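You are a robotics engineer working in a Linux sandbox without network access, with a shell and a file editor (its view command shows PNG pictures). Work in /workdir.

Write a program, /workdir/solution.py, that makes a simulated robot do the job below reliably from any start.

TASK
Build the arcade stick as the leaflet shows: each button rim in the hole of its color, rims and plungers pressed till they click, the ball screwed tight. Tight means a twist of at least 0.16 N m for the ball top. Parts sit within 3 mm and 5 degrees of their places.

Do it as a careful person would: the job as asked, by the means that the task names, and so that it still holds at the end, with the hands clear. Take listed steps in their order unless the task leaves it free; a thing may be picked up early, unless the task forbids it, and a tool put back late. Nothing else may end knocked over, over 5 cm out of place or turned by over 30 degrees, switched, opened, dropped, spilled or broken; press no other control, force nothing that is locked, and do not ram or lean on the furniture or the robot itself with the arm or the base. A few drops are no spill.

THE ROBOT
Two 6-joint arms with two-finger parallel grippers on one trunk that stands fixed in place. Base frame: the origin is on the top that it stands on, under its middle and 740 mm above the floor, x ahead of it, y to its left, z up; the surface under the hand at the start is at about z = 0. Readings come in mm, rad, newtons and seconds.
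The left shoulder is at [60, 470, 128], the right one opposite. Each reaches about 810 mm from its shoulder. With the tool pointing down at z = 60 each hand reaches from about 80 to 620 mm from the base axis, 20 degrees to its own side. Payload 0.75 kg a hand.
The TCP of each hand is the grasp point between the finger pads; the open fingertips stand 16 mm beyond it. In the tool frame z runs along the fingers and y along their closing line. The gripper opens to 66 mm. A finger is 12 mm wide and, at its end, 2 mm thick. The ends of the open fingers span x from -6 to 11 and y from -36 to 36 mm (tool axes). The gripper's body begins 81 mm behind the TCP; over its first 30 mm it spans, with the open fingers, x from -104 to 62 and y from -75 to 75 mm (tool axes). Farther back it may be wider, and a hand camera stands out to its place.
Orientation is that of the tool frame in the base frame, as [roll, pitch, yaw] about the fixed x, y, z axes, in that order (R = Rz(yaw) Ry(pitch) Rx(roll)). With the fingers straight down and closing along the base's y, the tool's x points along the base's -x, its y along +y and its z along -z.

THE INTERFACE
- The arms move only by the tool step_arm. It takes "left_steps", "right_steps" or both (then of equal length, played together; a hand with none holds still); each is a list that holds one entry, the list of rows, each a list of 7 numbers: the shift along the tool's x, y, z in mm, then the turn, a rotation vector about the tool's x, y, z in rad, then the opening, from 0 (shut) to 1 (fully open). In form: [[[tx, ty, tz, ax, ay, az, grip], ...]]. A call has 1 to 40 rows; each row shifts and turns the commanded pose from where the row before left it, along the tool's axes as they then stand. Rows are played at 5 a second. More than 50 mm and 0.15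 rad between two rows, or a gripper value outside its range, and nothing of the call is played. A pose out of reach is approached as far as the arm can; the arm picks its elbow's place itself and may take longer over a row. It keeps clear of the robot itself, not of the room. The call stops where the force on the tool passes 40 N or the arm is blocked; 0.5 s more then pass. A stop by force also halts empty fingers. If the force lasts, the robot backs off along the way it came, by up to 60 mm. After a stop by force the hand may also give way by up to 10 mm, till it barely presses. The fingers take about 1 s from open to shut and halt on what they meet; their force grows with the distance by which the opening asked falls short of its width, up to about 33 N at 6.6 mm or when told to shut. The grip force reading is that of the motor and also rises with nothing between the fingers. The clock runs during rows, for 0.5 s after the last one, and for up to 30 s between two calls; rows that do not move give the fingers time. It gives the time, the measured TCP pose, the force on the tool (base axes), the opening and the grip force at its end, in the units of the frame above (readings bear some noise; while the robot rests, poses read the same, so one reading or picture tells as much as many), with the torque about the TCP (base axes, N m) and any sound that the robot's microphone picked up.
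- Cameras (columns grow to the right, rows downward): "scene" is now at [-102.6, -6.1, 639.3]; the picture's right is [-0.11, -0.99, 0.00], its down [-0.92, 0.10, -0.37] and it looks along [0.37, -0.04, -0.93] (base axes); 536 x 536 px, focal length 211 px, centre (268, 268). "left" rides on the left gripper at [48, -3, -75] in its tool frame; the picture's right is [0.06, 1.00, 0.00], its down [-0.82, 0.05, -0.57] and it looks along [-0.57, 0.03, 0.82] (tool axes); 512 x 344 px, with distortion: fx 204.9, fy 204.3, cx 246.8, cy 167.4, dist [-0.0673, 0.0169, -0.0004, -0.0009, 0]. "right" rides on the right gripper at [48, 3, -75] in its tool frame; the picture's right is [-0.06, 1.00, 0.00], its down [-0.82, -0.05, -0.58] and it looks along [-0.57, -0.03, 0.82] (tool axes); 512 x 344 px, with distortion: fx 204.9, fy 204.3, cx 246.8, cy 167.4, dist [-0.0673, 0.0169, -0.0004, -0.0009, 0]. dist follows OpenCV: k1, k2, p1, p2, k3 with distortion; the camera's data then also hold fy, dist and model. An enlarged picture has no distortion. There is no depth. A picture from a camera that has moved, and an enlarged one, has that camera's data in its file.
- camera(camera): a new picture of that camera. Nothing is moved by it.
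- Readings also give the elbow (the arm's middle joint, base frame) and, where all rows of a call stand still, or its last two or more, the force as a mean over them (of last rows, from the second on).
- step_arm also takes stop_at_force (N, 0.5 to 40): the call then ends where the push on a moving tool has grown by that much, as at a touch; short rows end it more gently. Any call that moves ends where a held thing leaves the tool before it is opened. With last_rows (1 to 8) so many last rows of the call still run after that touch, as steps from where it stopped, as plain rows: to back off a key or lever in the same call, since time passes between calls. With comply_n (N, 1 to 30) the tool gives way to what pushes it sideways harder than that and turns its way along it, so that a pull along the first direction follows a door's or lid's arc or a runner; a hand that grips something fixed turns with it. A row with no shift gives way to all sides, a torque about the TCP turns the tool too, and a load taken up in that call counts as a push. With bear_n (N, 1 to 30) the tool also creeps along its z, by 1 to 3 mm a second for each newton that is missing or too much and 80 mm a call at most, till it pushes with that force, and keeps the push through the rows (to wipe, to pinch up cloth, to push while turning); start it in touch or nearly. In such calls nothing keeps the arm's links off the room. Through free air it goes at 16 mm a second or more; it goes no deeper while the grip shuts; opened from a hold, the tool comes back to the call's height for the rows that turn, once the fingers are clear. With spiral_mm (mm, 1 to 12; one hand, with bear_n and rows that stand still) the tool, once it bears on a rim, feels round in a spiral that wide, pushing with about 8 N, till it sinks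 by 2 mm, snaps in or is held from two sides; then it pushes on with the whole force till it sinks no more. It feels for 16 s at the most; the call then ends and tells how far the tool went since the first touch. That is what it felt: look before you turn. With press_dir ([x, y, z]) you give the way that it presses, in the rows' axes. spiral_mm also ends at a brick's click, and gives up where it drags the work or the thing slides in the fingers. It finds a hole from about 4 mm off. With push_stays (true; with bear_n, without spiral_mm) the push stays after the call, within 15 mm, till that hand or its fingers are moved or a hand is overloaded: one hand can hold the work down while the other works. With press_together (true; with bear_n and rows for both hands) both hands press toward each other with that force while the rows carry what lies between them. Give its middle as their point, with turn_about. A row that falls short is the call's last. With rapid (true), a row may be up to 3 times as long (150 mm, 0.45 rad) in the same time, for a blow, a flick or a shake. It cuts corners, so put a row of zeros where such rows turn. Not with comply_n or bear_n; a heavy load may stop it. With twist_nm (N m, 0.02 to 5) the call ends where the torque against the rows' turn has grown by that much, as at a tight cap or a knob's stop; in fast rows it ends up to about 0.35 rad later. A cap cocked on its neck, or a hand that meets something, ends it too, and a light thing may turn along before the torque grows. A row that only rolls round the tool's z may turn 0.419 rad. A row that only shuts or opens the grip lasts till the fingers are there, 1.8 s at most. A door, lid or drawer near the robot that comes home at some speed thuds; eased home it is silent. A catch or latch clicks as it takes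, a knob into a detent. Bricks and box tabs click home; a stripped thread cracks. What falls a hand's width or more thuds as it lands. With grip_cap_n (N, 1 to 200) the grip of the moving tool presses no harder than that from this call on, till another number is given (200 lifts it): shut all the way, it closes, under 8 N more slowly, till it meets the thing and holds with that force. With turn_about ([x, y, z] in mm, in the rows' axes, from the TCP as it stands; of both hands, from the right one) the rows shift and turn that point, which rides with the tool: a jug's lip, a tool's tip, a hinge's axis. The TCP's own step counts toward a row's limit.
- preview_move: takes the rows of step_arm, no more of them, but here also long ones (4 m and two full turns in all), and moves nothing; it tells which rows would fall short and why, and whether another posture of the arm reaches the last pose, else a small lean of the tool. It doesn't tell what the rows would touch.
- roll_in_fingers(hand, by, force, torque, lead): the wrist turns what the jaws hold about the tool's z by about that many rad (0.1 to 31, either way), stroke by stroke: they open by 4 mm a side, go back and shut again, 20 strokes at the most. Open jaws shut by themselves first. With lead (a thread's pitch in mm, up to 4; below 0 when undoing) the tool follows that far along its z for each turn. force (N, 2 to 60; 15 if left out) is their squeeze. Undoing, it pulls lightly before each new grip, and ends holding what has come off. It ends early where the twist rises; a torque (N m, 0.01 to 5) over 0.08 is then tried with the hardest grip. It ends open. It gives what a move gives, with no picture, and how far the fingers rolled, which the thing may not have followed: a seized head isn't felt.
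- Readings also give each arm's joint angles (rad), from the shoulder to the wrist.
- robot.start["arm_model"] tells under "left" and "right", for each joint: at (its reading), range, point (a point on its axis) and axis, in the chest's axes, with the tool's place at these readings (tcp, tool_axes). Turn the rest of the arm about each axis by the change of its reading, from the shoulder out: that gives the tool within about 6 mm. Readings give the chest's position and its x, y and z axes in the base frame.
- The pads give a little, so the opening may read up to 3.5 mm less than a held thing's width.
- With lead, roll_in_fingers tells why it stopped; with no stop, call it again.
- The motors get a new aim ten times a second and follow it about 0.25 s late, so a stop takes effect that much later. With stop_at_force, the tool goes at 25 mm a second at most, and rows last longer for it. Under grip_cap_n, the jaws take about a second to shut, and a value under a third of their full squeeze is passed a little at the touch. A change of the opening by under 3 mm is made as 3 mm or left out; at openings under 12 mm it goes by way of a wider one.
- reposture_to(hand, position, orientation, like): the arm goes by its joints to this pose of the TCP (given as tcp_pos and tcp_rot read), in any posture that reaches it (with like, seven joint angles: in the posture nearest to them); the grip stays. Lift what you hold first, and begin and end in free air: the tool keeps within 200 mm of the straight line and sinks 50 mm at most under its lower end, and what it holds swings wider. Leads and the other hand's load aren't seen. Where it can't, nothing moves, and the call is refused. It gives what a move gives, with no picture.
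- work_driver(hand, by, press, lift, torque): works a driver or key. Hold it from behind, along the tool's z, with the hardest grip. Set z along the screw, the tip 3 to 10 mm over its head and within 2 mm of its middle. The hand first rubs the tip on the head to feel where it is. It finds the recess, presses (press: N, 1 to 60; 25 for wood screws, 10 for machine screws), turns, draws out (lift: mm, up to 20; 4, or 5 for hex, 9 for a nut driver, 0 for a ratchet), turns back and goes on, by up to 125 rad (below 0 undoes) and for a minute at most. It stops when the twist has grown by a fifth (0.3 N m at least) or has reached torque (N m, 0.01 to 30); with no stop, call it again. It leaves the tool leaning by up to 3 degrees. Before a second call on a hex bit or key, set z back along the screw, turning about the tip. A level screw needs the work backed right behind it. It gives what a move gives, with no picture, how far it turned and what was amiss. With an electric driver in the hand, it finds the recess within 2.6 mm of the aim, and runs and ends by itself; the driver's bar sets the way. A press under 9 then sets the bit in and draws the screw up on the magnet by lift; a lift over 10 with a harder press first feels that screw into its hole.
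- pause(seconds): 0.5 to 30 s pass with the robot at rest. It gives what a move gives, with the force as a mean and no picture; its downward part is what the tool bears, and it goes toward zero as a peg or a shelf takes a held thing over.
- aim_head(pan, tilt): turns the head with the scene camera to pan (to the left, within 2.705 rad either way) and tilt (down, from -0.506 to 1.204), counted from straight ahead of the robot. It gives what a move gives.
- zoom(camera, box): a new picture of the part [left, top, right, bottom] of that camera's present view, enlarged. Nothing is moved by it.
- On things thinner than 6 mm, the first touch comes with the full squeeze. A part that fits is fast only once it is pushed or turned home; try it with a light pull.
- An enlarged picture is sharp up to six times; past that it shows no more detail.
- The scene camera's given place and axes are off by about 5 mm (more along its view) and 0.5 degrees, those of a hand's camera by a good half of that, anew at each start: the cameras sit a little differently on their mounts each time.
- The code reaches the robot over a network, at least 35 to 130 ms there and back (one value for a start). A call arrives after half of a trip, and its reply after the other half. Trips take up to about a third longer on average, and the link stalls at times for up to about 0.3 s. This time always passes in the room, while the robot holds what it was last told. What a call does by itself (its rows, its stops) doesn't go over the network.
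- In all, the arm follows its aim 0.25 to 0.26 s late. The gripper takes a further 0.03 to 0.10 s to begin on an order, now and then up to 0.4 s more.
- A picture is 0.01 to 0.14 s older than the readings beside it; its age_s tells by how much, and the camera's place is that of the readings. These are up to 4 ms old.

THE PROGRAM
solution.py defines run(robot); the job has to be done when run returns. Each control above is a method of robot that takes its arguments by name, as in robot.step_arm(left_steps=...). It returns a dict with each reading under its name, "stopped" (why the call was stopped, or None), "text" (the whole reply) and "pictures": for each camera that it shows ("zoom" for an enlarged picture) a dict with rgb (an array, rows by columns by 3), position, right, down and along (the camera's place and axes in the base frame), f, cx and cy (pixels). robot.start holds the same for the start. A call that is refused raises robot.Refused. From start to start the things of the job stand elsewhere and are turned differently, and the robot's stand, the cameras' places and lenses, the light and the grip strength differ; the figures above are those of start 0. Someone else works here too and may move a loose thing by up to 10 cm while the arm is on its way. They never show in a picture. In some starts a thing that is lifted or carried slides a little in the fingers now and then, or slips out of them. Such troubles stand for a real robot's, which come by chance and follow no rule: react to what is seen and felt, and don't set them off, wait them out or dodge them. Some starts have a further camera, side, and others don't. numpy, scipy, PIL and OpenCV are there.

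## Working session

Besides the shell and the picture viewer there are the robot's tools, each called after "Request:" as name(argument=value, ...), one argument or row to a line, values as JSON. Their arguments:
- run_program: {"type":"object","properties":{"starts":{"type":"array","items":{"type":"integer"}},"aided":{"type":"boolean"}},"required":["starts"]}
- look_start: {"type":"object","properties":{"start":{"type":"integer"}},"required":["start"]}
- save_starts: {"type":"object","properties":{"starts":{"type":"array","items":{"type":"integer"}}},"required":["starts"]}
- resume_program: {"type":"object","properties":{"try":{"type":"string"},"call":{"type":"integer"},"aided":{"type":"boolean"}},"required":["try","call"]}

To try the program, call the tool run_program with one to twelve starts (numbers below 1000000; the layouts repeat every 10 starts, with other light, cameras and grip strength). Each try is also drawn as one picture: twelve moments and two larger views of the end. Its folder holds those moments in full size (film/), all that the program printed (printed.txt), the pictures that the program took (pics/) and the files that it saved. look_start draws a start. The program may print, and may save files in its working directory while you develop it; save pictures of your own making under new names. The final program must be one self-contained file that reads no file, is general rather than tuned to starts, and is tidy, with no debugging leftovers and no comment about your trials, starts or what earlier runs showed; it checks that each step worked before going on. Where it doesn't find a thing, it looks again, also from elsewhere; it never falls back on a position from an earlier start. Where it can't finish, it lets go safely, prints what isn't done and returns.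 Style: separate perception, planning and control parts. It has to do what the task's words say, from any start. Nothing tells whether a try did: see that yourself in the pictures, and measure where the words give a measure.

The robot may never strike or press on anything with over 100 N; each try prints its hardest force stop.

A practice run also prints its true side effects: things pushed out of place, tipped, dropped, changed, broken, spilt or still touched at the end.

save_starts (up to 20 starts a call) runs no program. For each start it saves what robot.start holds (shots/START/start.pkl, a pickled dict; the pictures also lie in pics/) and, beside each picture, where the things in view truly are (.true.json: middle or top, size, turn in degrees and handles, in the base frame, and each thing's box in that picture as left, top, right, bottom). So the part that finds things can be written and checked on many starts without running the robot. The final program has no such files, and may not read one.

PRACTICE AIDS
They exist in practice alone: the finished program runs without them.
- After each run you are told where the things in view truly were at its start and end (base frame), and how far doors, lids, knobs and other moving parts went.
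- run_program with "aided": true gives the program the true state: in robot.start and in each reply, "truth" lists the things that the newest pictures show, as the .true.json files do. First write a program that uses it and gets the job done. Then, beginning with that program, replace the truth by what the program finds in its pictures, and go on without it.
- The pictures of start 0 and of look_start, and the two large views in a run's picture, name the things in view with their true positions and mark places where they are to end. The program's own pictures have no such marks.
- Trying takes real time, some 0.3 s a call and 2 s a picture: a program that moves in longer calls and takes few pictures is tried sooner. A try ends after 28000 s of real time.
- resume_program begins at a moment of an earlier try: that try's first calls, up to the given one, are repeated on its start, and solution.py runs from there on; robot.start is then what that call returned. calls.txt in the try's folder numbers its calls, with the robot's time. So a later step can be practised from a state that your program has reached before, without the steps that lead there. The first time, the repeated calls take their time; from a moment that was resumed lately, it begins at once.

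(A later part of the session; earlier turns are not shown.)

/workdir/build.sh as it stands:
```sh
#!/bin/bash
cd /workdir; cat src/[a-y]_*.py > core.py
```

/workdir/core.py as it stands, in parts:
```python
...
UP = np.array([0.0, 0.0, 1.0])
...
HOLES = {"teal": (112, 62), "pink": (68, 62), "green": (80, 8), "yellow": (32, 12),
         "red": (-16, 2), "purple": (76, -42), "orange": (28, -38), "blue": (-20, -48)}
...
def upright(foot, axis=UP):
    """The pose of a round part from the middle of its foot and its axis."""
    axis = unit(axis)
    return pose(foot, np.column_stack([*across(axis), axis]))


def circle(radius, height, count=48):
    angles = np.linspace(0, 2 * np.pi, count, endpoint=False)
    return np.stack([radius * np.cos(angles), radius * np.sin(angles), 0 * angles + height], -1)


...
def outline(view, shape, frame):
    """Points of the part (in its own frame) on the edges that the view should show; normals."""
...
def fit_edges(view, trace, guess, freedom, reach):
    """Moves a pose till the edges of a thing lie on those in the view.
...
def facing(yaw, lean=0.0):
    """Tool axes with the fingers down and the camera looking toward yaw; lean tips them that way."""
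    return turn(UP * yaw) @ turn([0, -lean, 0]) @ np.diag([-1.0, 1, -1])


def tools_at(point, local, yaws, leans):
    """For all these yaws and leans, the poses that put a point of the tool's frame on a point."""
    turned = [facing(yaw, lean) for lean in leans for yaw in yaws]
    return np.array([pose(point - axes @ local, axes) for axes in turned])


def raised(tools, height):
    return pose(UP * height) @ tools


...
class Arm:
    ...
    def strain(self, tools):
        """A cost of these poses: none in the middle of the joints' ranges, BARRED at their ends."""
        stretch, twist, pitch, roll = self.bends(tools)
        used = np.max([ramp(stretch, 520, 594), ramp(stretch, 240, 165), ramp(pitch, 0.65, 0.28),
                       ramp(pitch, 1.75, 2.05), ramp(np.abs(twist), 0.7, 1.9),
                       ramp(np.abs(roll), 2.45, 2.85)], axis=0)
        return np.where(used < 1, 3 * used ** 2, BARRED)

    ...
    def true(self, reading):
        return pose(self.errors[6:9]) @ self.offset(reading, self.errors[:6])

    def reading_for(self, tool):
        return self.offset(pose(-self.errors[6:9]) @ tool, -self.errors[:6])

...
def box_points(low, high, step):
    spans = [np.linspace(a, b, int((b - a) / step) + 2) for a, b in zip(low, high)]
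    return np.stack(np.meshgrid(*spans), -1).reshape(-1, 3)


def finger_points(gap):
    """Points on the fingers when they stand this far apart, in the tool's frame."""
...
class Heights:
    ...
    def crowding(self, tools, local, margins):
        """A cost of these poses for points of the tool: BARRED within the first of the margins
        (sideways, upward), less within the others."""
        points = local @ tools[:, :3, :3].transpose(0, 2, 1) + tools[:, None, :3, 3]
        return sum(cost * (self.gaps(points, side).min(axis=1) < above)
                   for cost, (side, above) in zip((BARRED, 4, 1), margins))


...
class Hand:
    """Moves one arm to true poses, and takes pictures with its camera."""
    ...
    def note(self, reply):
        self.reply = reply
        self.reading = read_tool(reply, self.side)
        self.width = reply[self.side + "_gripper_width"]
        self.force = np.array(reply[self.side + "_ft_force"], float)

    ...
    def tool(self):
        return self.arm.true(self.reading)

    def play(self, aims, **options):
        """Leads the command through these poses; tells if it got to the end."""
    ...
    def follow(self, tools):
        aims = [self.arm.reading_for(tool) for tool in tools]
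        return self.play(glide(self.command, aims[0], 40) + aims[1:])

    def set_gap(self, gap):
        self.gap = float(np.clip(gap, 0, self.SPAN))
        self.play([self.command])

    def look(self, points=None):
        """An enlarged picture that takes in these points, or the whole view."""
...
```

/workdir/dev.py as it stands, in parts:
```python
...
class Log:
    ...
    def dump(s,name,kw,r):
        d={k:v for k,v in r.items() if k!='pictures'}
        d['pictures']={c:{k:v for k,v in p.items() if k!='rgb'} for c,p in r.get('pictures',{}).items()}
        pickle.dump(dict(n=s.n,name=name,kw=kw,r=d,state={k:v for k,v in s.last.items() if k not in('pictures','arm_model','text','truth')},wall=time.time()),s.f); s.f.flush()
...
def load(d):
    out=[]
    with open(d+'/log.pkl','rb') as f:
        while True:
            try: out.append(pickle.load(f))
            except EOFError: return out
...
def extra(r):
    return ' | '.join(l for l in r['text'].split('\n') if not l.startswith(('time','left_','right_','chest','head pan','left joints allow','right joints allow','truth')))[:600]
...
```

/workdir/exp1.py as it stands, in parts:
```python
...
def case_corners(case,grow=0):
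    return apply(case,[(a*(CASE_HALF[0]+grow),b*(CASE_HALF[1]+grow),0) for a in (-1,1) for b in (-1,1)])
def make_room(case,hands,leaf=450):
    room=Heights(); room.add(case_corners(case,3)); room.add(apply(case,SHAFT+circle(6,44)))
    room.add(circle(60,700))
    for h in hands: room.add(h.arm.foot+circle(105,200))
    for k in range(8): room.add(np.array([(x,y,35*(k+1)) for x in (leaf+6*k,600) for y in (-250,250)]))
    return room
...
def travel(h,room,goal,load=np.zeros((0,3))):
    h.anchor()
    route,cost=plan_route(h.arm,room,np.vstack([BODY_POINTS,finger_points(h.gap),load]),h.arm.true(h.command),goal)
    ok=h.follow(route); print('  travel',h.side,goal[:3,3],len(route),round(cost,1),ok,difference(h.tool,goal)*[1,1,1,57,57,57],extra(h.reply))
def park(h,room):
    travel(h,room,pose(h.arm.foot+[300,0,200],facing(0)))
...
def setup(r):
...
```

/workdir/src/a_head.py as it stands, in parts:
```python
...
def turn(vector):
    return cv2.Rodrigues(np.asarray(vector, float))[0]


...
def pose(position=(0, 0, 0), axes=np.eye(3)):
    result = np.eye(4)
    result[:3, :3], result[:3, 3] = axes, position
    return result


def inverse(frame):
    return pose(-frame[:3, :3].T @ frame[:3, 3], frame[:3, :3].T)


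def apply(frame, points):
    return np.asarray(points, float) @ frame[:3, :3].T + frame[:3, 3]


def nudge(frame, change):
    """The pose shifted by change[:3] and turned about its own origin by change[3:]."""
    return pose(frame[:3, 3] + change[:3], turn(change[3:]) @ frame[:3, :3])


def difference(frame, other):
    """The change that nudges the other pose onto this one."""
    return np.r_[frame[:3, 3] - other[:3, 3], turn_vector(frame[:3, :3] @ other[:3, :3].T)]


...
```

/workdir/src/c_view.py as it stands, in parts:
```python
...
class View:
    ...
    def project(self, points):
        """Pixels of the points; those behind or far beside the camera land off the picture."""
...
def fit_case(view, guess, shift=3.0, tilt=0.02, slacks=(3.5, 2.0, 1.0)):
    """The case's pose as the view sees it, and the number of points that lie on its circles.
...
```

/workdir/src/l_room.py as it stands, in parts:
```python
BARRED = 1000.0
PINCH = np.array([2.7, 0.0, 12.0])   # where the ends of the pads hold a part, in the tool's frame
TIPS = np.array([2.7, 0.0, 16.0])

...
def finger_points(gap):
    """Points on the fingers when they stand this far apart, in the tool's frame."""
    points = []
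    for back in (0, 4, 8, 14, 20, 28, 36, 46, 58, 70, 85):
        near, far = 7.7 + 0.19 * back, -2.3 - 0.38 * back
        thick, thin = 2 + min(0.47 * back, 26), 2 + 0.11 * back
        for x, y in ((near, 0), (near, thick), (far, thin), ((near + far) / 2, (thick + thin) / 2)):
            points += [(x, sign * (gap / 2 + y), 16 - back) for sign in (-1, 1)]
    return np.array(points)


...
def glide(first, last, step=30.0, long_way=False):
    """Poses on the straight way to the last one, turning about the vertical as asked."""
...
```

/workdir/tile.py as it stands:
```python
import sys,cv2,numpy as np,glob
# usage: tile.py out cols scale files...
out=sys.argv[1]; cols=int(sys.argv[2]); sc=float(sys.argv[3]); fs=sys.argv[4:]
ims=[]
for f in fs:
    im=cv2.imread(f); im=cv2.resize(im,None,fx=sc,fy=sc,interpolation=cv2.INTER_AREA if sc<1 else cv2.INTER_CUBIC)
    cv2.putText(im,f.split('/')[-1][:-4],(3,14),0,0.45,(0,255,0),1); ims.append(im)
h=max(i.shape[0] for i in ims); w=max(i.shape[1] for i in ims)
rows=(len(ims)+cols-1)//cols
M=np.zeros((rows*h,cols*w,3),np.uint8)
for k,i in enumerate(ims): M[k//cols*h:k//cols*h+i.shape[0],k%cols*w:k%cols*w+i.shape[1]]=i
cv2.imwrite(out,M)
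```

View /workdir/a.png

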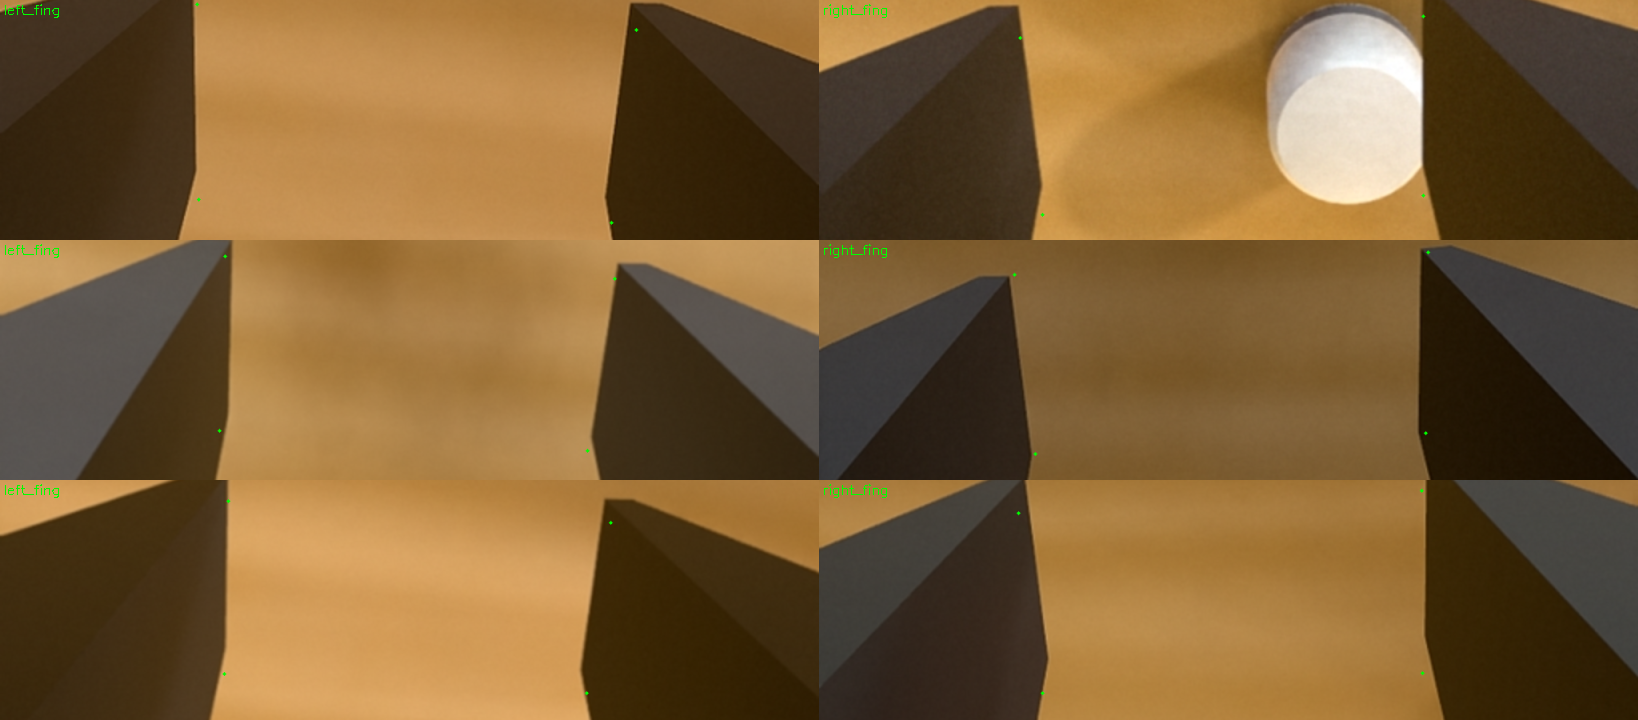

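```bash
cd /workdir && sed -i 's/PINCH = np.array(\[2.7, 0.0, 12.0\])/PINCH = np.array([4.0, 0.0, 12.0])/; s/TIPS = np.array(\[2.7, 0.0, 16.0\])/TIPS = np.array([4.0, 0.0, 16.0])/; s/near, far = 7.7 + 0.19 \* back, -2.3 - 0.38 \* back/near, far = 9 + 0.19 * back, -1 - 0.38 * back/' src/l_room.py && ./build.sh && cat > exp2.py <<'E'
from exp1 import *
from types import SimpleNamespace as S
T=(0,1)
def rim(R,r,b): return S(pieces=[[(R,16),(R,22.8),(R-1.2,24)],[(r-2.5,0),(r,3),(r,16)]],creases=[(b,24,T)],R=R,H=24,low=16.8)
SH=dict(big=rim(17,14.3,13.3),small=rim(14,11.3,10.5),
 white=S(pieces=[[(9.5,0),(11.5,2),(11.5,20),(10,22)]],creases=[(11.5,2.5,(1,0)),(11.5,5.5,(1,0))],R=11.5,H=22,low=12),
 black=S(pieces=[[(7,0),(9,2),(9,21),(7.5,22)]],creases=[(9,2.5,(1,0)),(9,5.5,(1,0))],R=9,H=22,low=12),
 sleeve=S(pieces=[[(7,0),(7,28)]],creases=[(5,28,T)],R=7,H=28,low=16),
 cover=S(pieces=[[(18,0),(18,3)]],creases=[],R=18,H=3,low=-1.5),
 ball=S(pieces=[[(17*np.sin(a),15-17*np.cos(a)) for a in np.linspace(0.5,np.pi,20)]],creases=[],R=17,H=32,low=8))
DEG=[1,1,1,57.3,57.3,57.3]
def restore(robot,f):
    st=pickle.load(open(f,'rb')); r=Log(robot); hands=[]
    for d in st['hands']:
        h=Hand.__new__(Hand); h.__dict__.update(d); h.robot=r; h.note(robot.start) if d['side']+'_tcp_pos' in robot.start else None; hands.append(h)
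    return r,st['case'],hands
def save(r,case,hands,f='state.pkl'):
    pickle.dump(dict(n=r.n,case=case,hands=[{k:v for k,v in h.__dict__.items() if k not in('robot',)} for h in hands]),open(f,'wb'))
cnt=[0]
def draw(v,sh,F,tag=''):
    im=np.ascontiguousarray(v.rgb.astype(np.uint8)[:,:,::-1])
    p,n=outline(v,sh,F)
    for u in v.project(apply(F,p)): cv2.circle(im,(int(u[0]*4-2),int(u[1]*4-2)),4,(0,255,0),-1,cv2.LINE_AA,2)
    cnt[0]+=1; cv2.imwrite(f'd{cnt[0]:02d}_{tag}.png',im)
    pickle.dump((v,F),open(f'd{cnt[0]:02d}_{tag}.pkl','wb'))
def cloud(sh,grow=0): return np.concatenate([circle(sh.R+grow,z,12) for z in(-grow,sh.H+grow)])
def measure(h,sh,F,reach,free,tag):
    v=h.look(apply(F,cloud(sh,reach)))
    F2,q=fit_edges(v,lambda f:outline(v,sh,f),F,np.diag(free),reach)
    F2,q=fit_edges(v,lambda f:outline(v,sh,f),F2,np.diag(free),2)
    print(' measure',tag,F2[:3,3],F2[:3,2],'moved',difference(F2,F)*DEG,round(q,2)); draw(v,sh,F2,tag)
    return F2,v
def descend(h,goal,stages=(28,14,6,0),bias=None):
    bias=np.zeros(6) if bias is None else bias
    for z in stages:
        aim=h.arm.reading_for(raised(goal,z))
        ok=h.play(glide(h.command,nudge(aim,bias),8))
        err=difference(aim,h.reading); print('  desc',z,-err*DEG,h.force,ok,extra(h.reply))
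        bias=bias+err*[1,1,1,.7,.7,.7]
    return bias-err*[1,1,1,.7,.7,.7]
def push(h,steps,d=2):
    for k in range(steps):
        ok=h.play(glide(h.command,raised(h.command,-d),8)); print('  push',k,h.tool[:3,3],'over',(h.reading-h.command)[:3,3],h.force,h.width,ok,extra(h.reply))
        if not ok or 'lick' in h.reply['text']: print(h.reply['text'][-400:],[k for k in h.reply if not k.startswith(('left','right'))]); return
def grasp_pose(F,sh,yaw,lean):
    z=sh.low+4*np.cos(lean)+5*abs(np.sin(lean))
    return tools_at(F[:3,3]+UP*z,PINCH,[yaw],[lean])[0]
def pick(h,room,sh,F,yaw,lean,tag):
    h.gap=min(66,2*sh.R+16)
    travel(h,room,raised(grasp_pose(F,sh,yaw,lean),55))
    F,v=measure(h,sh,F,12,[8,8,2,1e-4,1e-4,1e-4],tag)
    descend(h,grasp_pose(F,sh,yaw,lean))
    h.set_gap(0); print('  width',h.width,h.reply[h.side+'_grip_force'],h.force,extra(h.reply))
    held=inverse(h.tool)@F
    h.follow(glide(h.tool,raised(h.tool,70),15))
    F2,v=measure(h,sh,h.tool@held,4,[2,2,2,.06,.06,.06],tag+'_held')
    return inverse(h.arm.true(v.reading))@F2
def to_hole(h,room,sh,held,case,xy,yaw,lean,z,tag):
    spot=apply(case,[*xy,0])
    def goal(held):
        R=facing(yaw,lean); a=R@held[:3,2]; R=turn(np.cross(a,UP))@R
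        return pose(spot+UP*z-R@held[:3,3],R)
    travel(h,room,raised(goal(held),50),apply(held,cloud(sh)))
    v=h.look(case_corners(case)); c2,n=fit_case(v,case,2,0.005); print(' case',difference(c2,case)*DEG,n, apply(c2,[*xy,0])-spot)
    F2,v=measure(h,sh,h.tool@held,4,[2,2,2,.06,.06,.06],tag+'_held2'); held=inverse(h.arm.true(v.reading))@F2
    return goal(held)
E
cat > solution.py <<'E'
import sys; sys.path.insert(0,'/workdir')
from exp2 import *
def run(robot):
    sys.stdout=open('out.txt','w',buffering=1)
    r=Log(robot)
    case,hands,room=setup(r); L,R=hands; save(r,case,hands)
    W=np.array([-6,2,0])
    sh=SH['big']
    held=pick(L,room,sh,upright(W+[327,137,0]),-0.9,0,'blue')
    g=to_hole(L,room,sh,held,case,HOLES['blue'],-1.3,0,0,'blue')
    descend(L,g,(28,14,6,2))
    push(L,20)
    L.look(apply(L.tool@held,cloud(sh,15)))
    L.set_gap(44); L.follow(glide(L.tool,raised(L.tool,70),15))
    measure(L,sh,upright(apply(case,[*HOLES['blue'],-16])),4,[2,2,4,.06,.06,.06],'seated')
    park(L,room)
    sh=SH['white']
    held=pick(R,room,sh,upright(W+[257,-325,0]),0.6,0,'white')
    g=to_hole(R,room,sh,held,case,HOLES['blue'],1.3,0,8,'white')
    descend(R,g,(28,14,6,2))
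    push(R,6)
    R.set_gap(32); R.follow(glide(R.tool,raised(R.tool,70),15))
    F,v=measure(R,sh,upright(apply(case,[*HOLES['blue'],-4])),6,[2,2,4,.06,.06,.06],'loose')
    R.set_gap(0)
    descend(R,tools_at(apply(case,[*HOLES['blue'],20]),TIPS,[1.3],[0])[0],(28,14,6,2))
    push(R,20)
    R.follow(glide(R.tool,raised(R.tool,70),15)); R.set_gap(40)
    F,v=measure(R,sh,upright(apply(case,[*HOLES['blue'],-10])),6,[2,2,4,.06,.06,.06],'pressed')
    save(r,case,hands,'state2.pkl')
E
```

```text
(no output)
```

Request:
run_program(
  starts=[0],
)

```text
start 0: the program ran to its end; ended at 171 s after 149 calls; force stops 2, the hardest at 43 N; side effects: none; picture: runs/010_start0/film.png
truly, at the start (base frame, mm): arcade stick case middle [208.0, -60.0, 47.0], turned -89.0 degrees; dust cover middle [370.0, -267.0, 15.0], turned -86.0 degrees; shaft sleeve middle [303.0, -456.0, 14.0], turned -64.0 degrees; red button rim middle [253.0, 264.0, 12.0], turned -81.0 degrees; yellow button rim middle [11.0, 285.0, 12.0], turned 122.0 degrees; green button rim middle [316.0, 261.0, 12.0], turned -148.0 degrees; blue button rim middle [327.0, 137.0, 12.0], turned -165.0 degrees; orange button rim middle [491.0, 220.0, 12.0], turned 63.0 degrees; purple button rim middle [70.0, 165.0, 12.0], turned -130.0 degrees; pink button rim middle [414.0, -49.0, 12.0], turned 152.0 degrees; teal button rim middle [401.0, 266.0, 12.0], turned 40.0 degrees; white plunger middle [55.0, -240.0, 11.0], turned -169.0 degrees; white plunger middle [402.0, -175.0, 11.0], turned -86.0 degrees; white plunger middle [6.0, -124.0, 11.0], turned -115.0 degrees; white plunger middle [257.0, -325.0, 11.0], turned 109.0 degrees; white plunger middle [433.0, -456.0, 11.0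], turned 101.0 degrees
truly, at the end (base frame, mm): arcade stick case middle [208.0, -60.0, 47.0], turned -89.0 degrees; dust cover middle [370.0, -267.0, 15.0], turned -86.0 degrees; shaft sleeve middle [303.0, -456.0, 14.0], turned -64.0 degrees; red button rim middle [253.0, 264.0, 12.0], turned -81.0 degrees; yellow button rim middle [11.0, 285.0, 12.0], turned 122.0 degrees; green button rim middle [316.0, 261.0, 12.0], turned -148.0 degrees; blue button rim middle [158.0, -45.0, 48.0], turned 176.0 degrees; orange button rim middle [491.0, 220.0, 12.0], turned 63.0 degrees; purple button rim middle [70.0, 165.0, 12.0], turned -130.0 degrees; pink button rim middle [414.0, -49.0, 12.0], turned 152.0 degrees; teal button rim middle [401.0, 266.0, 12.0], turned 40.0 degrees; white plunger middle [55.0, -240.0, 11.0], turned -169.0 degrees; white plunger middle [402.0, -175.0, 11.0], turned -86.0 degrees; white plunger middle [6.0, -124.0, 11.0], turned -115.0 degrees; white plunger middle [158.0, -45.0, 56.0], turned 149.0 degrees; white plunger middle [92.0, -344.0, 11.0], turned 153.0 degrees
```

```bash
cd /workdir && d=$(ls -d runs/*|tail -1); tail -n +39 $d/out.txt | cut -c1-220; python tile.py a.png 3 1 $d/d*.png
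```

```text
CAL right [0.08 0.18 0.12 0.11 0.11 0.09 0.11 0.11] [ 0.94  0.71  0.05 -2.31 -0.68 -1.74] [-3.6   1.28 -0.82 -2.45  0.11  0.22] [ 0.22  0.24 -0.02]
  travel right [ 356.3  -468.72  199.18] 16 5.0 True [-2.92  0.93 -2.87 -0.13  0.4   0.02] 
  travel left [323.49 135.87  87.8 ] 13 5.9 True [-2.31  5.27 -3.62  0.71  0.65  0.56] 
 measure blue [320.25 139.01   2.3 ] [ 0. -0.  1.] moved [-0.75  0.01  2.3   0.    0.   -0.  ] 0.98
  desc 28 [-0.22  1.87 -0.09  0.36  0.32  0.36] [ 2.2 -1.7  4.9] True 
  desc 14 [ 0.34 -0.72  0.32  0.09  0.01  0.23] [ 1.6 -1.2  5.3] True 
  desc 6 [-0.51 -0.25 -0.57 -0.04  0.07 -0.2 ] [ 1.2 -2.1  4.7] True 
  desc 0 [-0.89  0.2   0.03  0.03  0.07 -0.25] [ 1.1 -2.7  5.6] True 
  width 32.7 33.4 [ 1.9 -3.6  9.5] 
 measure blue_held [315.43 143.35  51.1 ] [ 0.03 -0.04  1.  ] moved [ 0.27 -0.5  -1.07 -0.06 -0.2  -1.63] 0.91
  travel left [154.43 -48.7  133.04] 12 26.3 True [ 0.06  3.12 -5.73  1.05  0.14  0.02] 
 case [-0.21  0.2  -0.04  0.07 -0.24  0.01] 260 [-0.22  0.19 -0.22]
 measure blue_held2 [153.46 -41.86  94.6 ] [-0.   -0.02  1.  ] moved [ 0.15  0.1   0.26 -0.01 -0.22 -0.11] 0.92
  desc 28 [ 0.57  0.88 -1.01  0.63 -0.08  0.23] [ 0.7 -2.5  5.6] True 
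  desc 14 [ 0.73 -0.77 -0.51  0.18  0.01  0.14] [ 0.5 -2.6  5.1] True 
  desc 6 [ 0.37  0.7  -2.41  0.28  0.03  0.07] [ 0.6 -6.   4.8] True 
  desc 2 [-0.6   0.59 -0.41  0.16  0.05 -0.11] [ 1.6 -3.9  4.5] True 
  push 0 [153.85 -48.64  83.76] over [ 1.06  0.99 -2.84] [ 1.2 -4.2  5.4] 32.7 True 
  push 1 [153.89 -49.23  82.56] over [ 1.06  0.39 -2.04] [ 0.8 -1.3  7.9] 32.7 True 
  push 2 [153.58 -48.45  79.96] over [ 0.76  1.19 -2.64] [ 0.5 -3.5  4.8] 32.7 True 
  push 3 [153.4  -48.55  77.86] over [ 0.56  1.09 -2.74] [ 0.2 -2.2  5.7] 32.7 True 
  push 4 [154.01 -48.45  76.76] over [ 1.16  1.19 -1.84] [ 0.3 -2.2  5.3] 32.7 True 
  push 5 [153.71 -48.47  74.77] over [ 0.86  1.19 -1.84] [ 0.7 -1.2  5.3] 32.7 True 
  push 6 [153.63 -48.58  72.67] over [ 0.76  1.09 -1.94] [ 0.1 -1.8  5.6] 32.7 True 
  push 7 [153.85 -48.39  70.17] over [ 0.96  1.29 -2.44] [ 1.3 -1.8  6.1] 32.7 True 
  push 8 [153.86 -48.49  69.47] over [ 0.96  1.19 -1.14] [ 1.3 -6.6 11.1] 32.7 True 
  push 9 [153.96 -48.49  69.47] over [1.06 1.19 0.86] [ 1.7 -9.6 15.5] 32.7 True 
  push 10 [153.96 -48.59  69.47] over [1.06 1.09 2.86] [-0.2 -0.1 14.6] 32.7 True 
  push 11 [153.98 -48.69  69.38] over [1.06 0.99 4.76] [ 0.4 -3.9 17.8] 32.7 True 
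  push 12 [154.   -48.68  69.27] over [1.06 0.99 6.66] [ 1.2 -6.4 19.8] 32.7 True 
  push 13 [154.1  -48.78  69.17] over [1.16 0.89 8.56] [-0.3 -3.9 21.8] 32.4 True 
  push 14 [154.04 -48.78  69.19] over [ 1.06  0.89 10.56] [ 1.2 -4.8 21.2] 32.4 True 
  push 15 [154.04 -48.78  69.19] over [ 1.06  0.89 12.56] [-0.8  4.7 22.2] 32.4 True 
  push 16 [154.05 -48.88  69.08] over [ 1.06  0.79 14.46] [ 0.2  0.7 24.3] 32.4 True 
  push 17 [154.15 -48.58  68.18] over [ 1.16  1.09 15.56] [ 1.   4.4 25.5] 32.4 True heard: snap
  push 18 [154.25 -48.27  67.65] over [ 1.26  1.39 17.06] [-0.7  4.7 27.8] 32.4 True 
  push 19 [154.26 -48.57  67.35] over [ 1.26  1.09 18.76] [-0.4  6.  27.3] 32.4 True 
 measure seated [152.43 -44.13  37.33] [ 0.02 -0.04  1.  ] moved [-0.9   1.55  3.33  2.24  1.02 -1.81] 0.94
  travel left [351.3  472.04 200.09] 20 12.1 True [-3.7   0.42 -4.88 -0.03  0.35  0.15] stops so far: 1, the hardest at 40 N
  travel right [ 254.3  -320.74   83.  ] 9 2.7 True [ 0.16 -1.04  1.31 -0.17 -0.02 -0.29] stops so far: 1, the hardest at 40 N
 measure white [ 251.56 -325.15    2.23] [-0. -0.  1.] moved [ 0.56 -2.15  2.23  0.   -0.    0.  ] 0.89
  desc 28 [ 0.03 -0.26  1.79 -0.16  0.1   0.31] [0.2 1.3 6. ] True stops so far: 1, the hardest at 40 N
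  desc 14 [-0.18 -0.64 -0.49 -0.17 -0.17 -0.15] [1.6 0.4 5.7] True stops so far: 1, the hardest at 40 N
  desc 6 [ 0.23  0.03  0.62 -0.13 -0.15 -0.09] [ 1.8 -0.7  5.5] True stops so far: 1, the hardest at 40 N
  desc 0 [-1.31  0.3  -0.97  0.16 -0.11  0.07] [-0.5  1.5  6. ] True stops so far: 1, the hardest at 40 N
  width 22.1 33.0 [-1.  -0.3  7.2] stops so far: 1, the hardest at 40 N
 measure white_held [ 246.22 -327.16   62.59] [0.06 0.03 1.  ] moved [-1.16  1.54 -2.17 -0.48  2.2   0.76] 0.9
  travel right [153.93 -43.49 136.46] 13 5.9 True [-0.53 -2.41 -4.86 -1.04  0.13 -0.08] stops so far: 1, the hardest at 40 N
 case [ 0.23  0.47 -0.43 -0.62  0.44 -0.09] 239 [ 0.26  0.55 -0.26]
 measure white_held2 [152.37 -48.03 103.26] [-0.    0.04  1.  ] moved [-0.36  0.59  0.07 -1.1  -0.29  0.56] 0.92
  desc 28 [-0.39  0.5  -1.18 -0.72 -0.25 -0.01] [0.3 2.8 5.5] True stops so far: 1, the hardest at 40 N
  desc 14 [-0.84  0.35  0.52 -0.13  0.06  0.1 ] [0.5 1.5 4.4] True stops so far: 1, the hardest at 40 N
  desc 6 [ 0.26 -0.24 -0.27 -0.12  0.08  0.16] [-0.1  2.1  6.4] True stops so far: 1, the hardest at 40 N
  desc 2 [ 0.31 -0.08 -0.77  0.01  0.1  -0.1 ] [1.3 2.7 5.4] True stops so far: 1, the hardest at 40 N
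  push 0 [154.31 -44.23  87.57] over [-0.65  0.23  0.1 ] [0.6 1.5 8.9] 22.1 True stops so far: 1, the hardest at 40 N
  push 1 [154.12 -45.06  86.37] over [-0.85 -0.57  0.9 ] [-0.6 -0.6 11.3] 22.1 True stops so far: 1, the hardest at 40 N
  push 2 [154.07 -45.3   82.77] over [-0.85 -0.77 -0.7 ] [-0.3  0.6  5.7] 22.1 True stops so far: 1, the hardest at 40 N
  push 3 [154.35 -45.12  80.07] over [-0.55 -0.57 -1.4 ] [0.2 0.7 5.7] 22.1 True stops so far: 1, the hardest at 40 N
  push 4 [154.12 -45.14  78.18] over [-0.75 -0.57 -1.3 ] [0.5 1.1 7.4] 22.1 True stops so far: 1, the hardest at 40 N
  push 5 [154.39 -44.97  75.47] over [-0.45 -0.37 -2.  ] [0.6 0.3 5.6] 22.1 True stops so far: 1, the hardest at 40 N
 measure loose [153.75 -44.24  50.88] [-0.05 -0.22  0.97] moved [ 0.41  1.45  4.88 12.55 -2.97 -0.25] 0.99
  desc 28 [-0.47 -1.27 -3.53 -1.01  0.08 -0.02] [-1.1 -4.9  2.9] True stops so far: 1, the hardest at 40 N
  desc 14 [-0.31  1.37  2.28  0.21 -0.07 -0.04] [-0.5  1.7  5.3] True stops so far: 1, the hardest at 40 N
  desc 6 [-0.19  0.58 -0.32  0.19 -0.11  0.24] [-1.3  1.6  4.9] True stops so far: 1, the hardest at 40 N
  desc 2 [-0.54 -0.06 -0.31 -0.27  0.12  0.04] [-0.3  1.7  5.3] True stops so far: 1, the hardest at 40 N
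  push 0 [153.86 -41.83  85.97] over [-1.51  0.72 -1.58] [1.  1.4 5.2] 0.0 True stops so far: 1, the hardest at 40 N
  push 1 [154.75 -42.56  84.08] over [-0.61  0.02 -1.48] [-0.3  2.9  5.9] 0.0 True stops so far: 1, the hardest at 40 N
  push 2 [154.63 -42.27  82.57] over [-0.71  0.32 -0.98] [0.  3.1 9.6] 0.0 True stops so far: 1, the hardest at 40 N
  push 3 [154.71 -41.87  82.38] over [-0.61  0.72  0.82] [ 2.4  9.5 15.2] 0.0 True stops so far: 1, the hardest at 40 N
  push 4 [154.59 -41.56  82.49] over [-0.71  1.02  2.92] [ 1.1  8.4 16.9] 0.0 True stops so far: 1, the hardest at 40 N
  push 5 [154.58 -41.56  82.49] over [-0.71  1.02  4.92] [ 0.7  3.7 18.6] 0.0 True stops so far: 1, the hardest at 40 N
  push 6 [154.58 -41.46  82.49] over [-0.71  1.12  6.92] [ 1.2  4.1 20.4] 0.0 True stops so far: 1, the hardest at 40 N
  push 7 [154.47 -41.55  82.5 ] over [-0.81  1.02  8.92] [ 0.6  2.7 21. ] 0.0 True stops so far: 1, the hardest at 40 N
  push 8 [154.46 -41.55  82.41] over [-0.81  1.02 10.82] [-0.7  1.  24.1] 0.0 True stops so far: 1, the hardest at 40 N
  push 9 [154.45 -41.86  81.52] over [-0.81  0.72 11.92] [ 1.3  0.  25.9] 0.0 True heard: snap | stops so far: 1, the hardest at 40 N
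  push 10 [154.43 -41.76  81.52] over [-0.81  0.82 13.92] [ 0.3 -0.5 28.9] 0.0 True stops so far: 1, the hardest at 40 N
  push 11 [154.52 -41.66  81.52] over [-0.71  0.92 15.92] [-0.3  0.5 29.6] 0.0 True stops so far: 1, the hardest at 40 N
  push 12 [154.5  -41.56  81.53] over [-0.71  1.02 17.92] [-1.1 -0.6 32.8] 0.0 True stops so far: 1, the hardest at 40 N
  push 13 [154.49 -41.45  81.54] over [-0.71  1.12 19.92] [-1.5 -0.9 34.8] 0.0 True stops so far: 1, the hardest at 40 N
  push 14 [154.78 -41.15  81.74] over [-0.41  1.42 22.12] [-0.6 -2.7 38.7] 0.0 True stops so far: 1, the hardest at 40 N
  push 15 [155.79 -42.05  81.75] over [0. 0. 0.] [-0.4 -3.8 -1.8] 0.0 False stops so far: 2, the hardest at 43 N | stopped in row 1 (right hand): the force on the tool passed its limit at 43 N (the readings are from afte
94.0]
right joints allow a turn about the tool's z of: [2.967, -3.142]
chest position: [-0.1, -0.0, 127.9]
chest axes: [[1.0, 0.0, 0.0], [0.0, 1.0, 0.0], [0.0, 0.0, 1.0]]
head pan, tilt: [-0.106, 1.192]
stops so far: 2, the hardest at 43 N
stopped in row 1 (right hand): the force on the tool passed its limit at 43 N (the readings are from after the stop); the commanded pose is now the measured one ['stopped', 'text', 'time', 'chest position', 'chest axes',
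 measure pressed [154.09 -44.13  50.15] [-0.05 -0.17  0.98] moved [ 0.76  1.56 10.15  9.64 -3.25  1.45] 1.0
```

View /workdir/a.png

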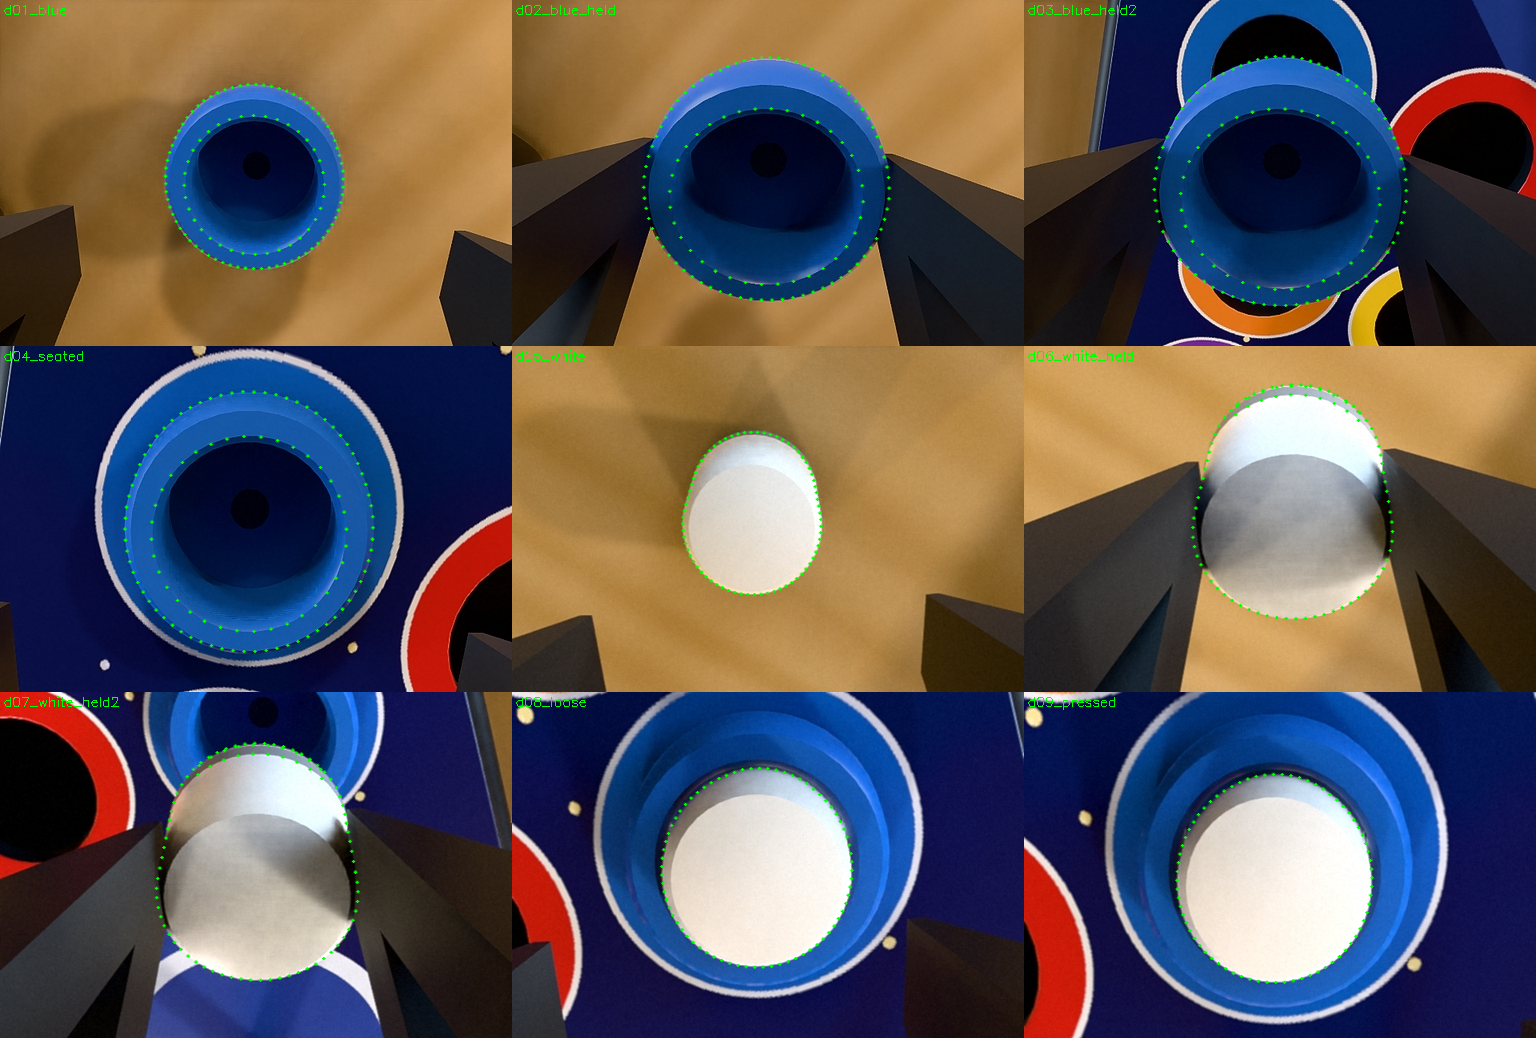

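```bash
cd /workdir && python -c "
import pickle,json,glob
print(pickle.load(open('runs/010_start0/state2.pkl','rb'))['n'])
S={}
for f in glob.glob('shots/*/pics/*.true.json'):
    for t in json.load(open(f))['things']: S.setdefault(t['name'],set()).add((tuple(t['size']),t['centre'][2],t['tilt']))
for k,v in S.items(): print(k,v)
"; tail -3 runs/010_start0/calls.txt | cut -c1-200
cat > solution.py <<'E'
import sys; sys.path.insert(0,'/workdir')
from exp2 import *
def run(robot):
    sys.stdout=open('out.txt','w',buffering=1)
    r,case,hands=restore(robot,'/workdir/runs/010_start0/state2.pkl'); L,R=hands; room=make_room(case,hands)
    W=np.array([-5,1,0]); out={}
    R.set_gap(66)
    def views(h,name,P,rad,n=4):
        yaws=np.arange(24)*np.pi/12; local=np.vstack([BODY_POINTS,finger_points(66)]); out[name]=[]
        for lean,cnt,d in((0.75,n-1,150),(-0.15,1,150)):
            tools=tools_at(P,np.array([48,0,-75])+d*np.array([-0.26,0,0.966]),yaws,[lean])
            tools=tools[h.arm.strain(tools)+room.crowding(tools,local,((15,25),))<2.9]
            print(name,len(tools))
            if not len(tools): continue
            ch=[0]
            while len(ch)<cnt: ch.append(int(np.argmax(np.linalg.norm(tools[:,None,:3,3]-tools[ch,:3,3],axis=2).min(1))))
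            for t in tools[sorted(set(ch))]:
                travel(h,room,t); h.play([h.command]*2)
                out[name].append(h.look(P+box_points([-rad]*3,[rad]*3,99)))
                if name in('seated','shaft'): out[name][-1].wide=h.look(case_corners(case))
        pickle.dump(out,open('views.pkl','wb'))
    views(R,'seated',apply(case,[*HOLES['blue'],8]),18)
    views(R,'shaft',apply(case,SHAFT+[0,0,22]),22,3)
    for name,P in dict(small=(414,-49,12),white=(402,-175,11),cover=(370,-267,15),sleeve=(303,-456,14),ball=(375,-475,16),black=(480,-420,9)).items(): views(R,name,W+P,18 if name not in('black','ball') else 26)
    park(R,room)
    views(L,'big',W+(316,261,12),18); views(L,'small2',W+(401,266,12),18)
E
```

```text
149
arcade stick case {((298.0, 182.0, 94.0), 47.0, 0)}
dust cover {((38.0, 36.0, 4.0), 15.0, 0)}
shaft sleeve {((15.0, 15.0, 28.0), 14.0, 0), ((15.0, 15.0, 28.0), 7.0, 90)}
red button rim {((35.0, 33.0, 24.0), 12.0, 0)}
yellow button rim {((35.0, 33.0, 24.0), 12.0, 0)}
green button rim {((35.0, 33.0, 24.0), 12.0, 0)}
blue button rim {((35.0, 33.0, 24.0), 12.0, 0)}
orange button rim {((35.0, 33.0, 24.0), 12.0, 0)}
purple button rim {((35.0, 33.0, 24.0), 12.0, 0)}
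pink button rim {((29.0, 28.0, 24.0), 12.0, 0)}
teal button rim {((29.0, 28.0, 24.0), 12.0, 0)}
white plunger {((24.0, 24.0, 23.0), 11.0, 0)}
ball top {((34.0, 34.0, 32.0), 16.0, 0)}
peg block {((190.0, 48.0, 21.0), 11.0, 0)}
147 170.1 s step_arm
148 171.4 s step_arm
149 171.5 s zoom
```

Request:
resume_program(
  try="010_start0",
  call=149,
)

```text
start 0: the program ran to its end; ended at 387 s after 112 calls; force stops 2, the hardest at 43 N; side effects: none; picture: runs/011_start0/film.png
truly, at the start (base frame, mm): arcade stick case middle [208.0, -60.0, 47.0], turned -89.0 degrees; dust cover middle [370.0, -267.0, 15.0], turned -86.0 degrees; shaft sleeve middle [303.0, -456.0, 14.0], turned -64.0 degrees; red button rim middle [253.0, 264.0, 12.0], turned -81.0 degrees; yellow button rim middle [11.0, 285.0, 12.0], turned 122.0 degrees; green button rim middle [316.0, 261.0, 12.0], turned -148.0 degrees; blue button rim middle [327.0, 137.0, 12.0], turned -165.0 degrees; orange button rim middle [491.0, 220.0, 12.0], turned 63.0 degrees; purple button rim middle [70.0, 165.0, 12.0], turned -130.0 degrees; pink button rim middle [414.0, -49.0, 12.0], turned 152.0 degrees; teal button rim middle [401.0, 266.0, 12.0], turned 40.0 degrees; white plunger middle [55.0, -240.0, 11.0], turned -169.0 degrees; white plunger middle [402.0, -175.0, 11.0], turned -86.0 degrees; white plunger middle [6.0, -124.0, 11.0], turned -115.0 degrees; white plunger middle [257.0, -325.0, 11.0], turned 109.0 degrees; white plunger middle [433.0, -456.0, 11.0], turned 101.0 degrees
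truly, at the end (base frame, mm): arcade stick case middle [208.0, -60.0, 47.0], turned -89.0 degrees; dust cover middle [370.0, -267.0, 15.0], turned -86.0 degrees; shaft sleeve middle [303.0, -456.0, 14.0], turned -64.0 degrees; red button rim middle [253.0, 264.0, 12.0], turned -81.0 degrees; yellow button rim middle [11.0, 285.0, 12.0], turned 122.0 degrees; green button rim middle [316.0, 261.0, 12.0], turned -148.0 degrees; blue button rim middle [158.0, -45.0, 48.0], turned 176.0 degrees; orange button rim middle [491.0, 220.0, 12.0], turned 63.0 degrees; purple button rim middle [70.0, 165.0, 12.0], turned -130.0 degrees; pink button rim middle [414.0, -49.0, 12.0], turned 152.0 degrees; teal button rim middle [401.0, 266.0, 12.0], turned 40.0 degrees; white plunger middle [55.0, -240.0, 11.0], turned -169.0 degrees; white plunger middle [402.0, -175.0, 11.0], turned -86.0 degrees; white plunger middle [6.0, -124.0, 11.0], turned -115.0 degrees; white plunger middle [158.0, -45.0, 56.0], turned 149.0 degrees; white plunger middle [433.0, -456.0, 11.0], turned 101.0 degrees
```

```bash
cd /workdir && d=$(ls -d runs/*|tail -1); echo $d; cut -c1-200 $d/out.txt | tail -70; ls $d/pics | wc -l
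```

```text
runs/011_start0
seated 9
  travel right [132.8  -81.25 115.28] 18 7.9 True [ 2.27 -0.08  0.33 -0.47  0.2  -0.45] stops so far: 2, the hardest at 43 N
  travel right [182.37 -74.72 115.28] 26 7.9 True [ 1.06 -3.48 -4.46 -1.03  0.01 -0.36] stops so far: 2, the hardest at 43 N
  travel right [192.99 -35.06 115.28] 11 16.8 True [ 0.42 -1.22 -7.   -0.92  0.34 -0.42] stops so far: 2, the hardest at 43 N
seated 13
  travel right [172.68 -45.69 125.77] 34 13.2 True [ 1.28 -2.76 -4.71 -0.98  0.12  0.13] stops so far: 2, the hardest at 43 N
shaft 7
  travel right [170.    -7.35 129.28] 19 9.0 True [-1.03 -5.03 -8.53 -1.23  0.18 -0.29] stops so far: 2, the hardest at 43 N
  travel right [220.29  21.69 129.28] 31 10.0 True [ 1.57 -2.47 -8.13 -1.3  -0.19 -0.65] stops so far: 2, the hardest at 43 N
shaft 10
  travel right [199.97  32.31 139.77] 32 12.3 True [ 0.46 -1.59 -7.25 -1.1  -0.02 -0.14] stops so far: 2, the hardest at 43 N
small 0
small 1
  travel right [389.66 -48.    79.77] 33 23.2 True [-0.03 -3.35 -7.08 -1.05  0.72 -0.49] stops so far: 2, the hardest at 43 N
white 0
white 4
  travel right [ 380.25 -164.33   78.77] 39 18.7 True [-3.78 -3.06 -6.1  -0.69  0.84 -0.51] stops so far: 2, the hardest at 43 N
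cover 6
  travel right [ 325.34 -276.63   72.28] 27 21.9 True [-0.19 -1.41 -0.37  0.11 -0.   -0.72] stops so far: 2, the hardest at 43 N
  travel right [ 344.47 -301.56   72.28] 19 6.2 True [ 0.15  0.07 -1.71 -0.52 -0.33  0.43] stops so far: 2, the hardest at 43 N
  travel right [ 385.53 -301.56   72.28] 11 5.6 True [-3.25 -0.9  -4.8  -0.18  0.8  -0.65] stops so far: 2, the hardest at 43 N
cover 13
  travel right [ 365.   -246.66   82.77] 23 9.9 True [-6.18 -0.39 -4.93 -0.48  0.92  0.03] stops so far: 2, the hardest at 43 N
sleeve 12
  travel right [ 277.47 -490.56   71.28] 11 16.4 True [-2.81 -0.32 -0.91 -0.72  0.    0.06] stops so far: 2, the hardest at 43 N
  travel right [ 327.03 -484.03   71.28] 13 6.2 True [-3.14  1.47 -3.42 -0.19  0.24 -0.54] stops so far: 2, the hardest at 43 N
  travel right [ 318.53 -419.44   71.28] 44 14.1 True [-2.71  0.41 -4.05  0.04  0.3   0.67] stops so far: 2, the hardest at 43 N
sleeve 19
  travel right [ 317.34 -455.     81.77] 21 6.5 True [-4.47  1.75 -4.03  0.18  0.41 -0.17] stops so far: 2, the hardest at 43 N
ball 18
  travel right [ 334.44 -494.53   73.28] 12 5.9 True [-1.72  0.65 -1.69 -0.13  0.1   0.37] stops so far: 2, the hardest at 43 N
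  travel right [ 390.53 -509.56   73.28] 15 4.8 True [-3.02  1.25 -4.74  0.1   0.66 -0.58] stops so far: 2, the hardest at 43 N
  travel right [ 405.56 -453.47   73.28] 46 15.6 True [-2.82  1.45 -4.92  0.19  0.47  0.19] stops so far: 2, the hardest at 43 N
ball 23
  travel right [ 389.34 -474.     83.77] 26 8.5 True [-3.16  0.4  -4.6   0.29  0.53 -0.31] stops so far: 2, the hardest at 43 N
black 11
  travel right [ 439.44 -439.53   66.28] 11 4.1 True [-0.63  1.39 -1.73 -0.27  0.2  -0.19] stops so far: 2, the hardest at 43 N
  travel right [ 504.03 -448.03   66.28] 17 5.9 True [-2.26  1.39 -6.   -0.1   0.67 -0.64] stops so far: 2, the hardest at 43 N
  travel right [ 445.97 -389.97   66.28] 34 12.3 True [-4.34  2.1  -6.13  0.15  0.89  0.32] stops so far: 2, the hardest at 43 N
black 20
  travel right [ 494.34 -419.     76.77] 12 3.6 True [-3.16  2.35 -5.88  0.05  0.56  0.06] stops so far: 2, the hardest at 43 N
  travel right [ 356.3  -468.72  199.18] 8 2.4 True [ 1.61  2.72 -8.19  0.02  1.58  0.13] stops so far: 2, the hardest at 43 N
big 14
  travel left [269.94 262.    69.28] 10 3.2 True [-0.55  0.24 -0.03 -0.18  0.17  0.48] stops so far: 2, the hardest at 43 N
  travel left [321.63 222.34  69.28] 23 8.9 True [ 0.84  1.05 -1.63  0.34 -0.33  0.36] stops so far: 2, the hardest at 43 N
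  travel left [340.03 291.03  69.28] 42 12.9 True [-2.22  2.3  -3.84  0.38 -0.1   0.96] stops so far: 2, the hardest at 43 N
big 20
  travel left [329.69 267.01  79.77] 28 11.4 True [-1.    4.69 -4.78  0.75  0.14  0.05] stops so far: 2, the hardest at 43 N
small2 12
  travel left [354.94 267.    69.28] 10 5.2 True [ 0.51  3.51 -8.42  1.1   0.39  0.47] stops so far: 2, the hardest at 43 N
  travel left [375.47 231.44  69.28] 11 3.5 True [-2.45  3.63 -4.16  0.35 -0.07 -0.36] stops so far: 2, the hardest at 43 N
  travel left [416.53 302.56  69.28] 33 11.9 True [-3.16  3.33 -4.96  0.44  0.04  0.81] stops so far: 2, the hardest at 43 N
small2 8
  travel left [390.99 285.69  79.77] 38 18.4 True [-4.18  4.32 -4.41  0.51  0.6   0.13] stops so far: 2, the hardest at 43 N
82
```

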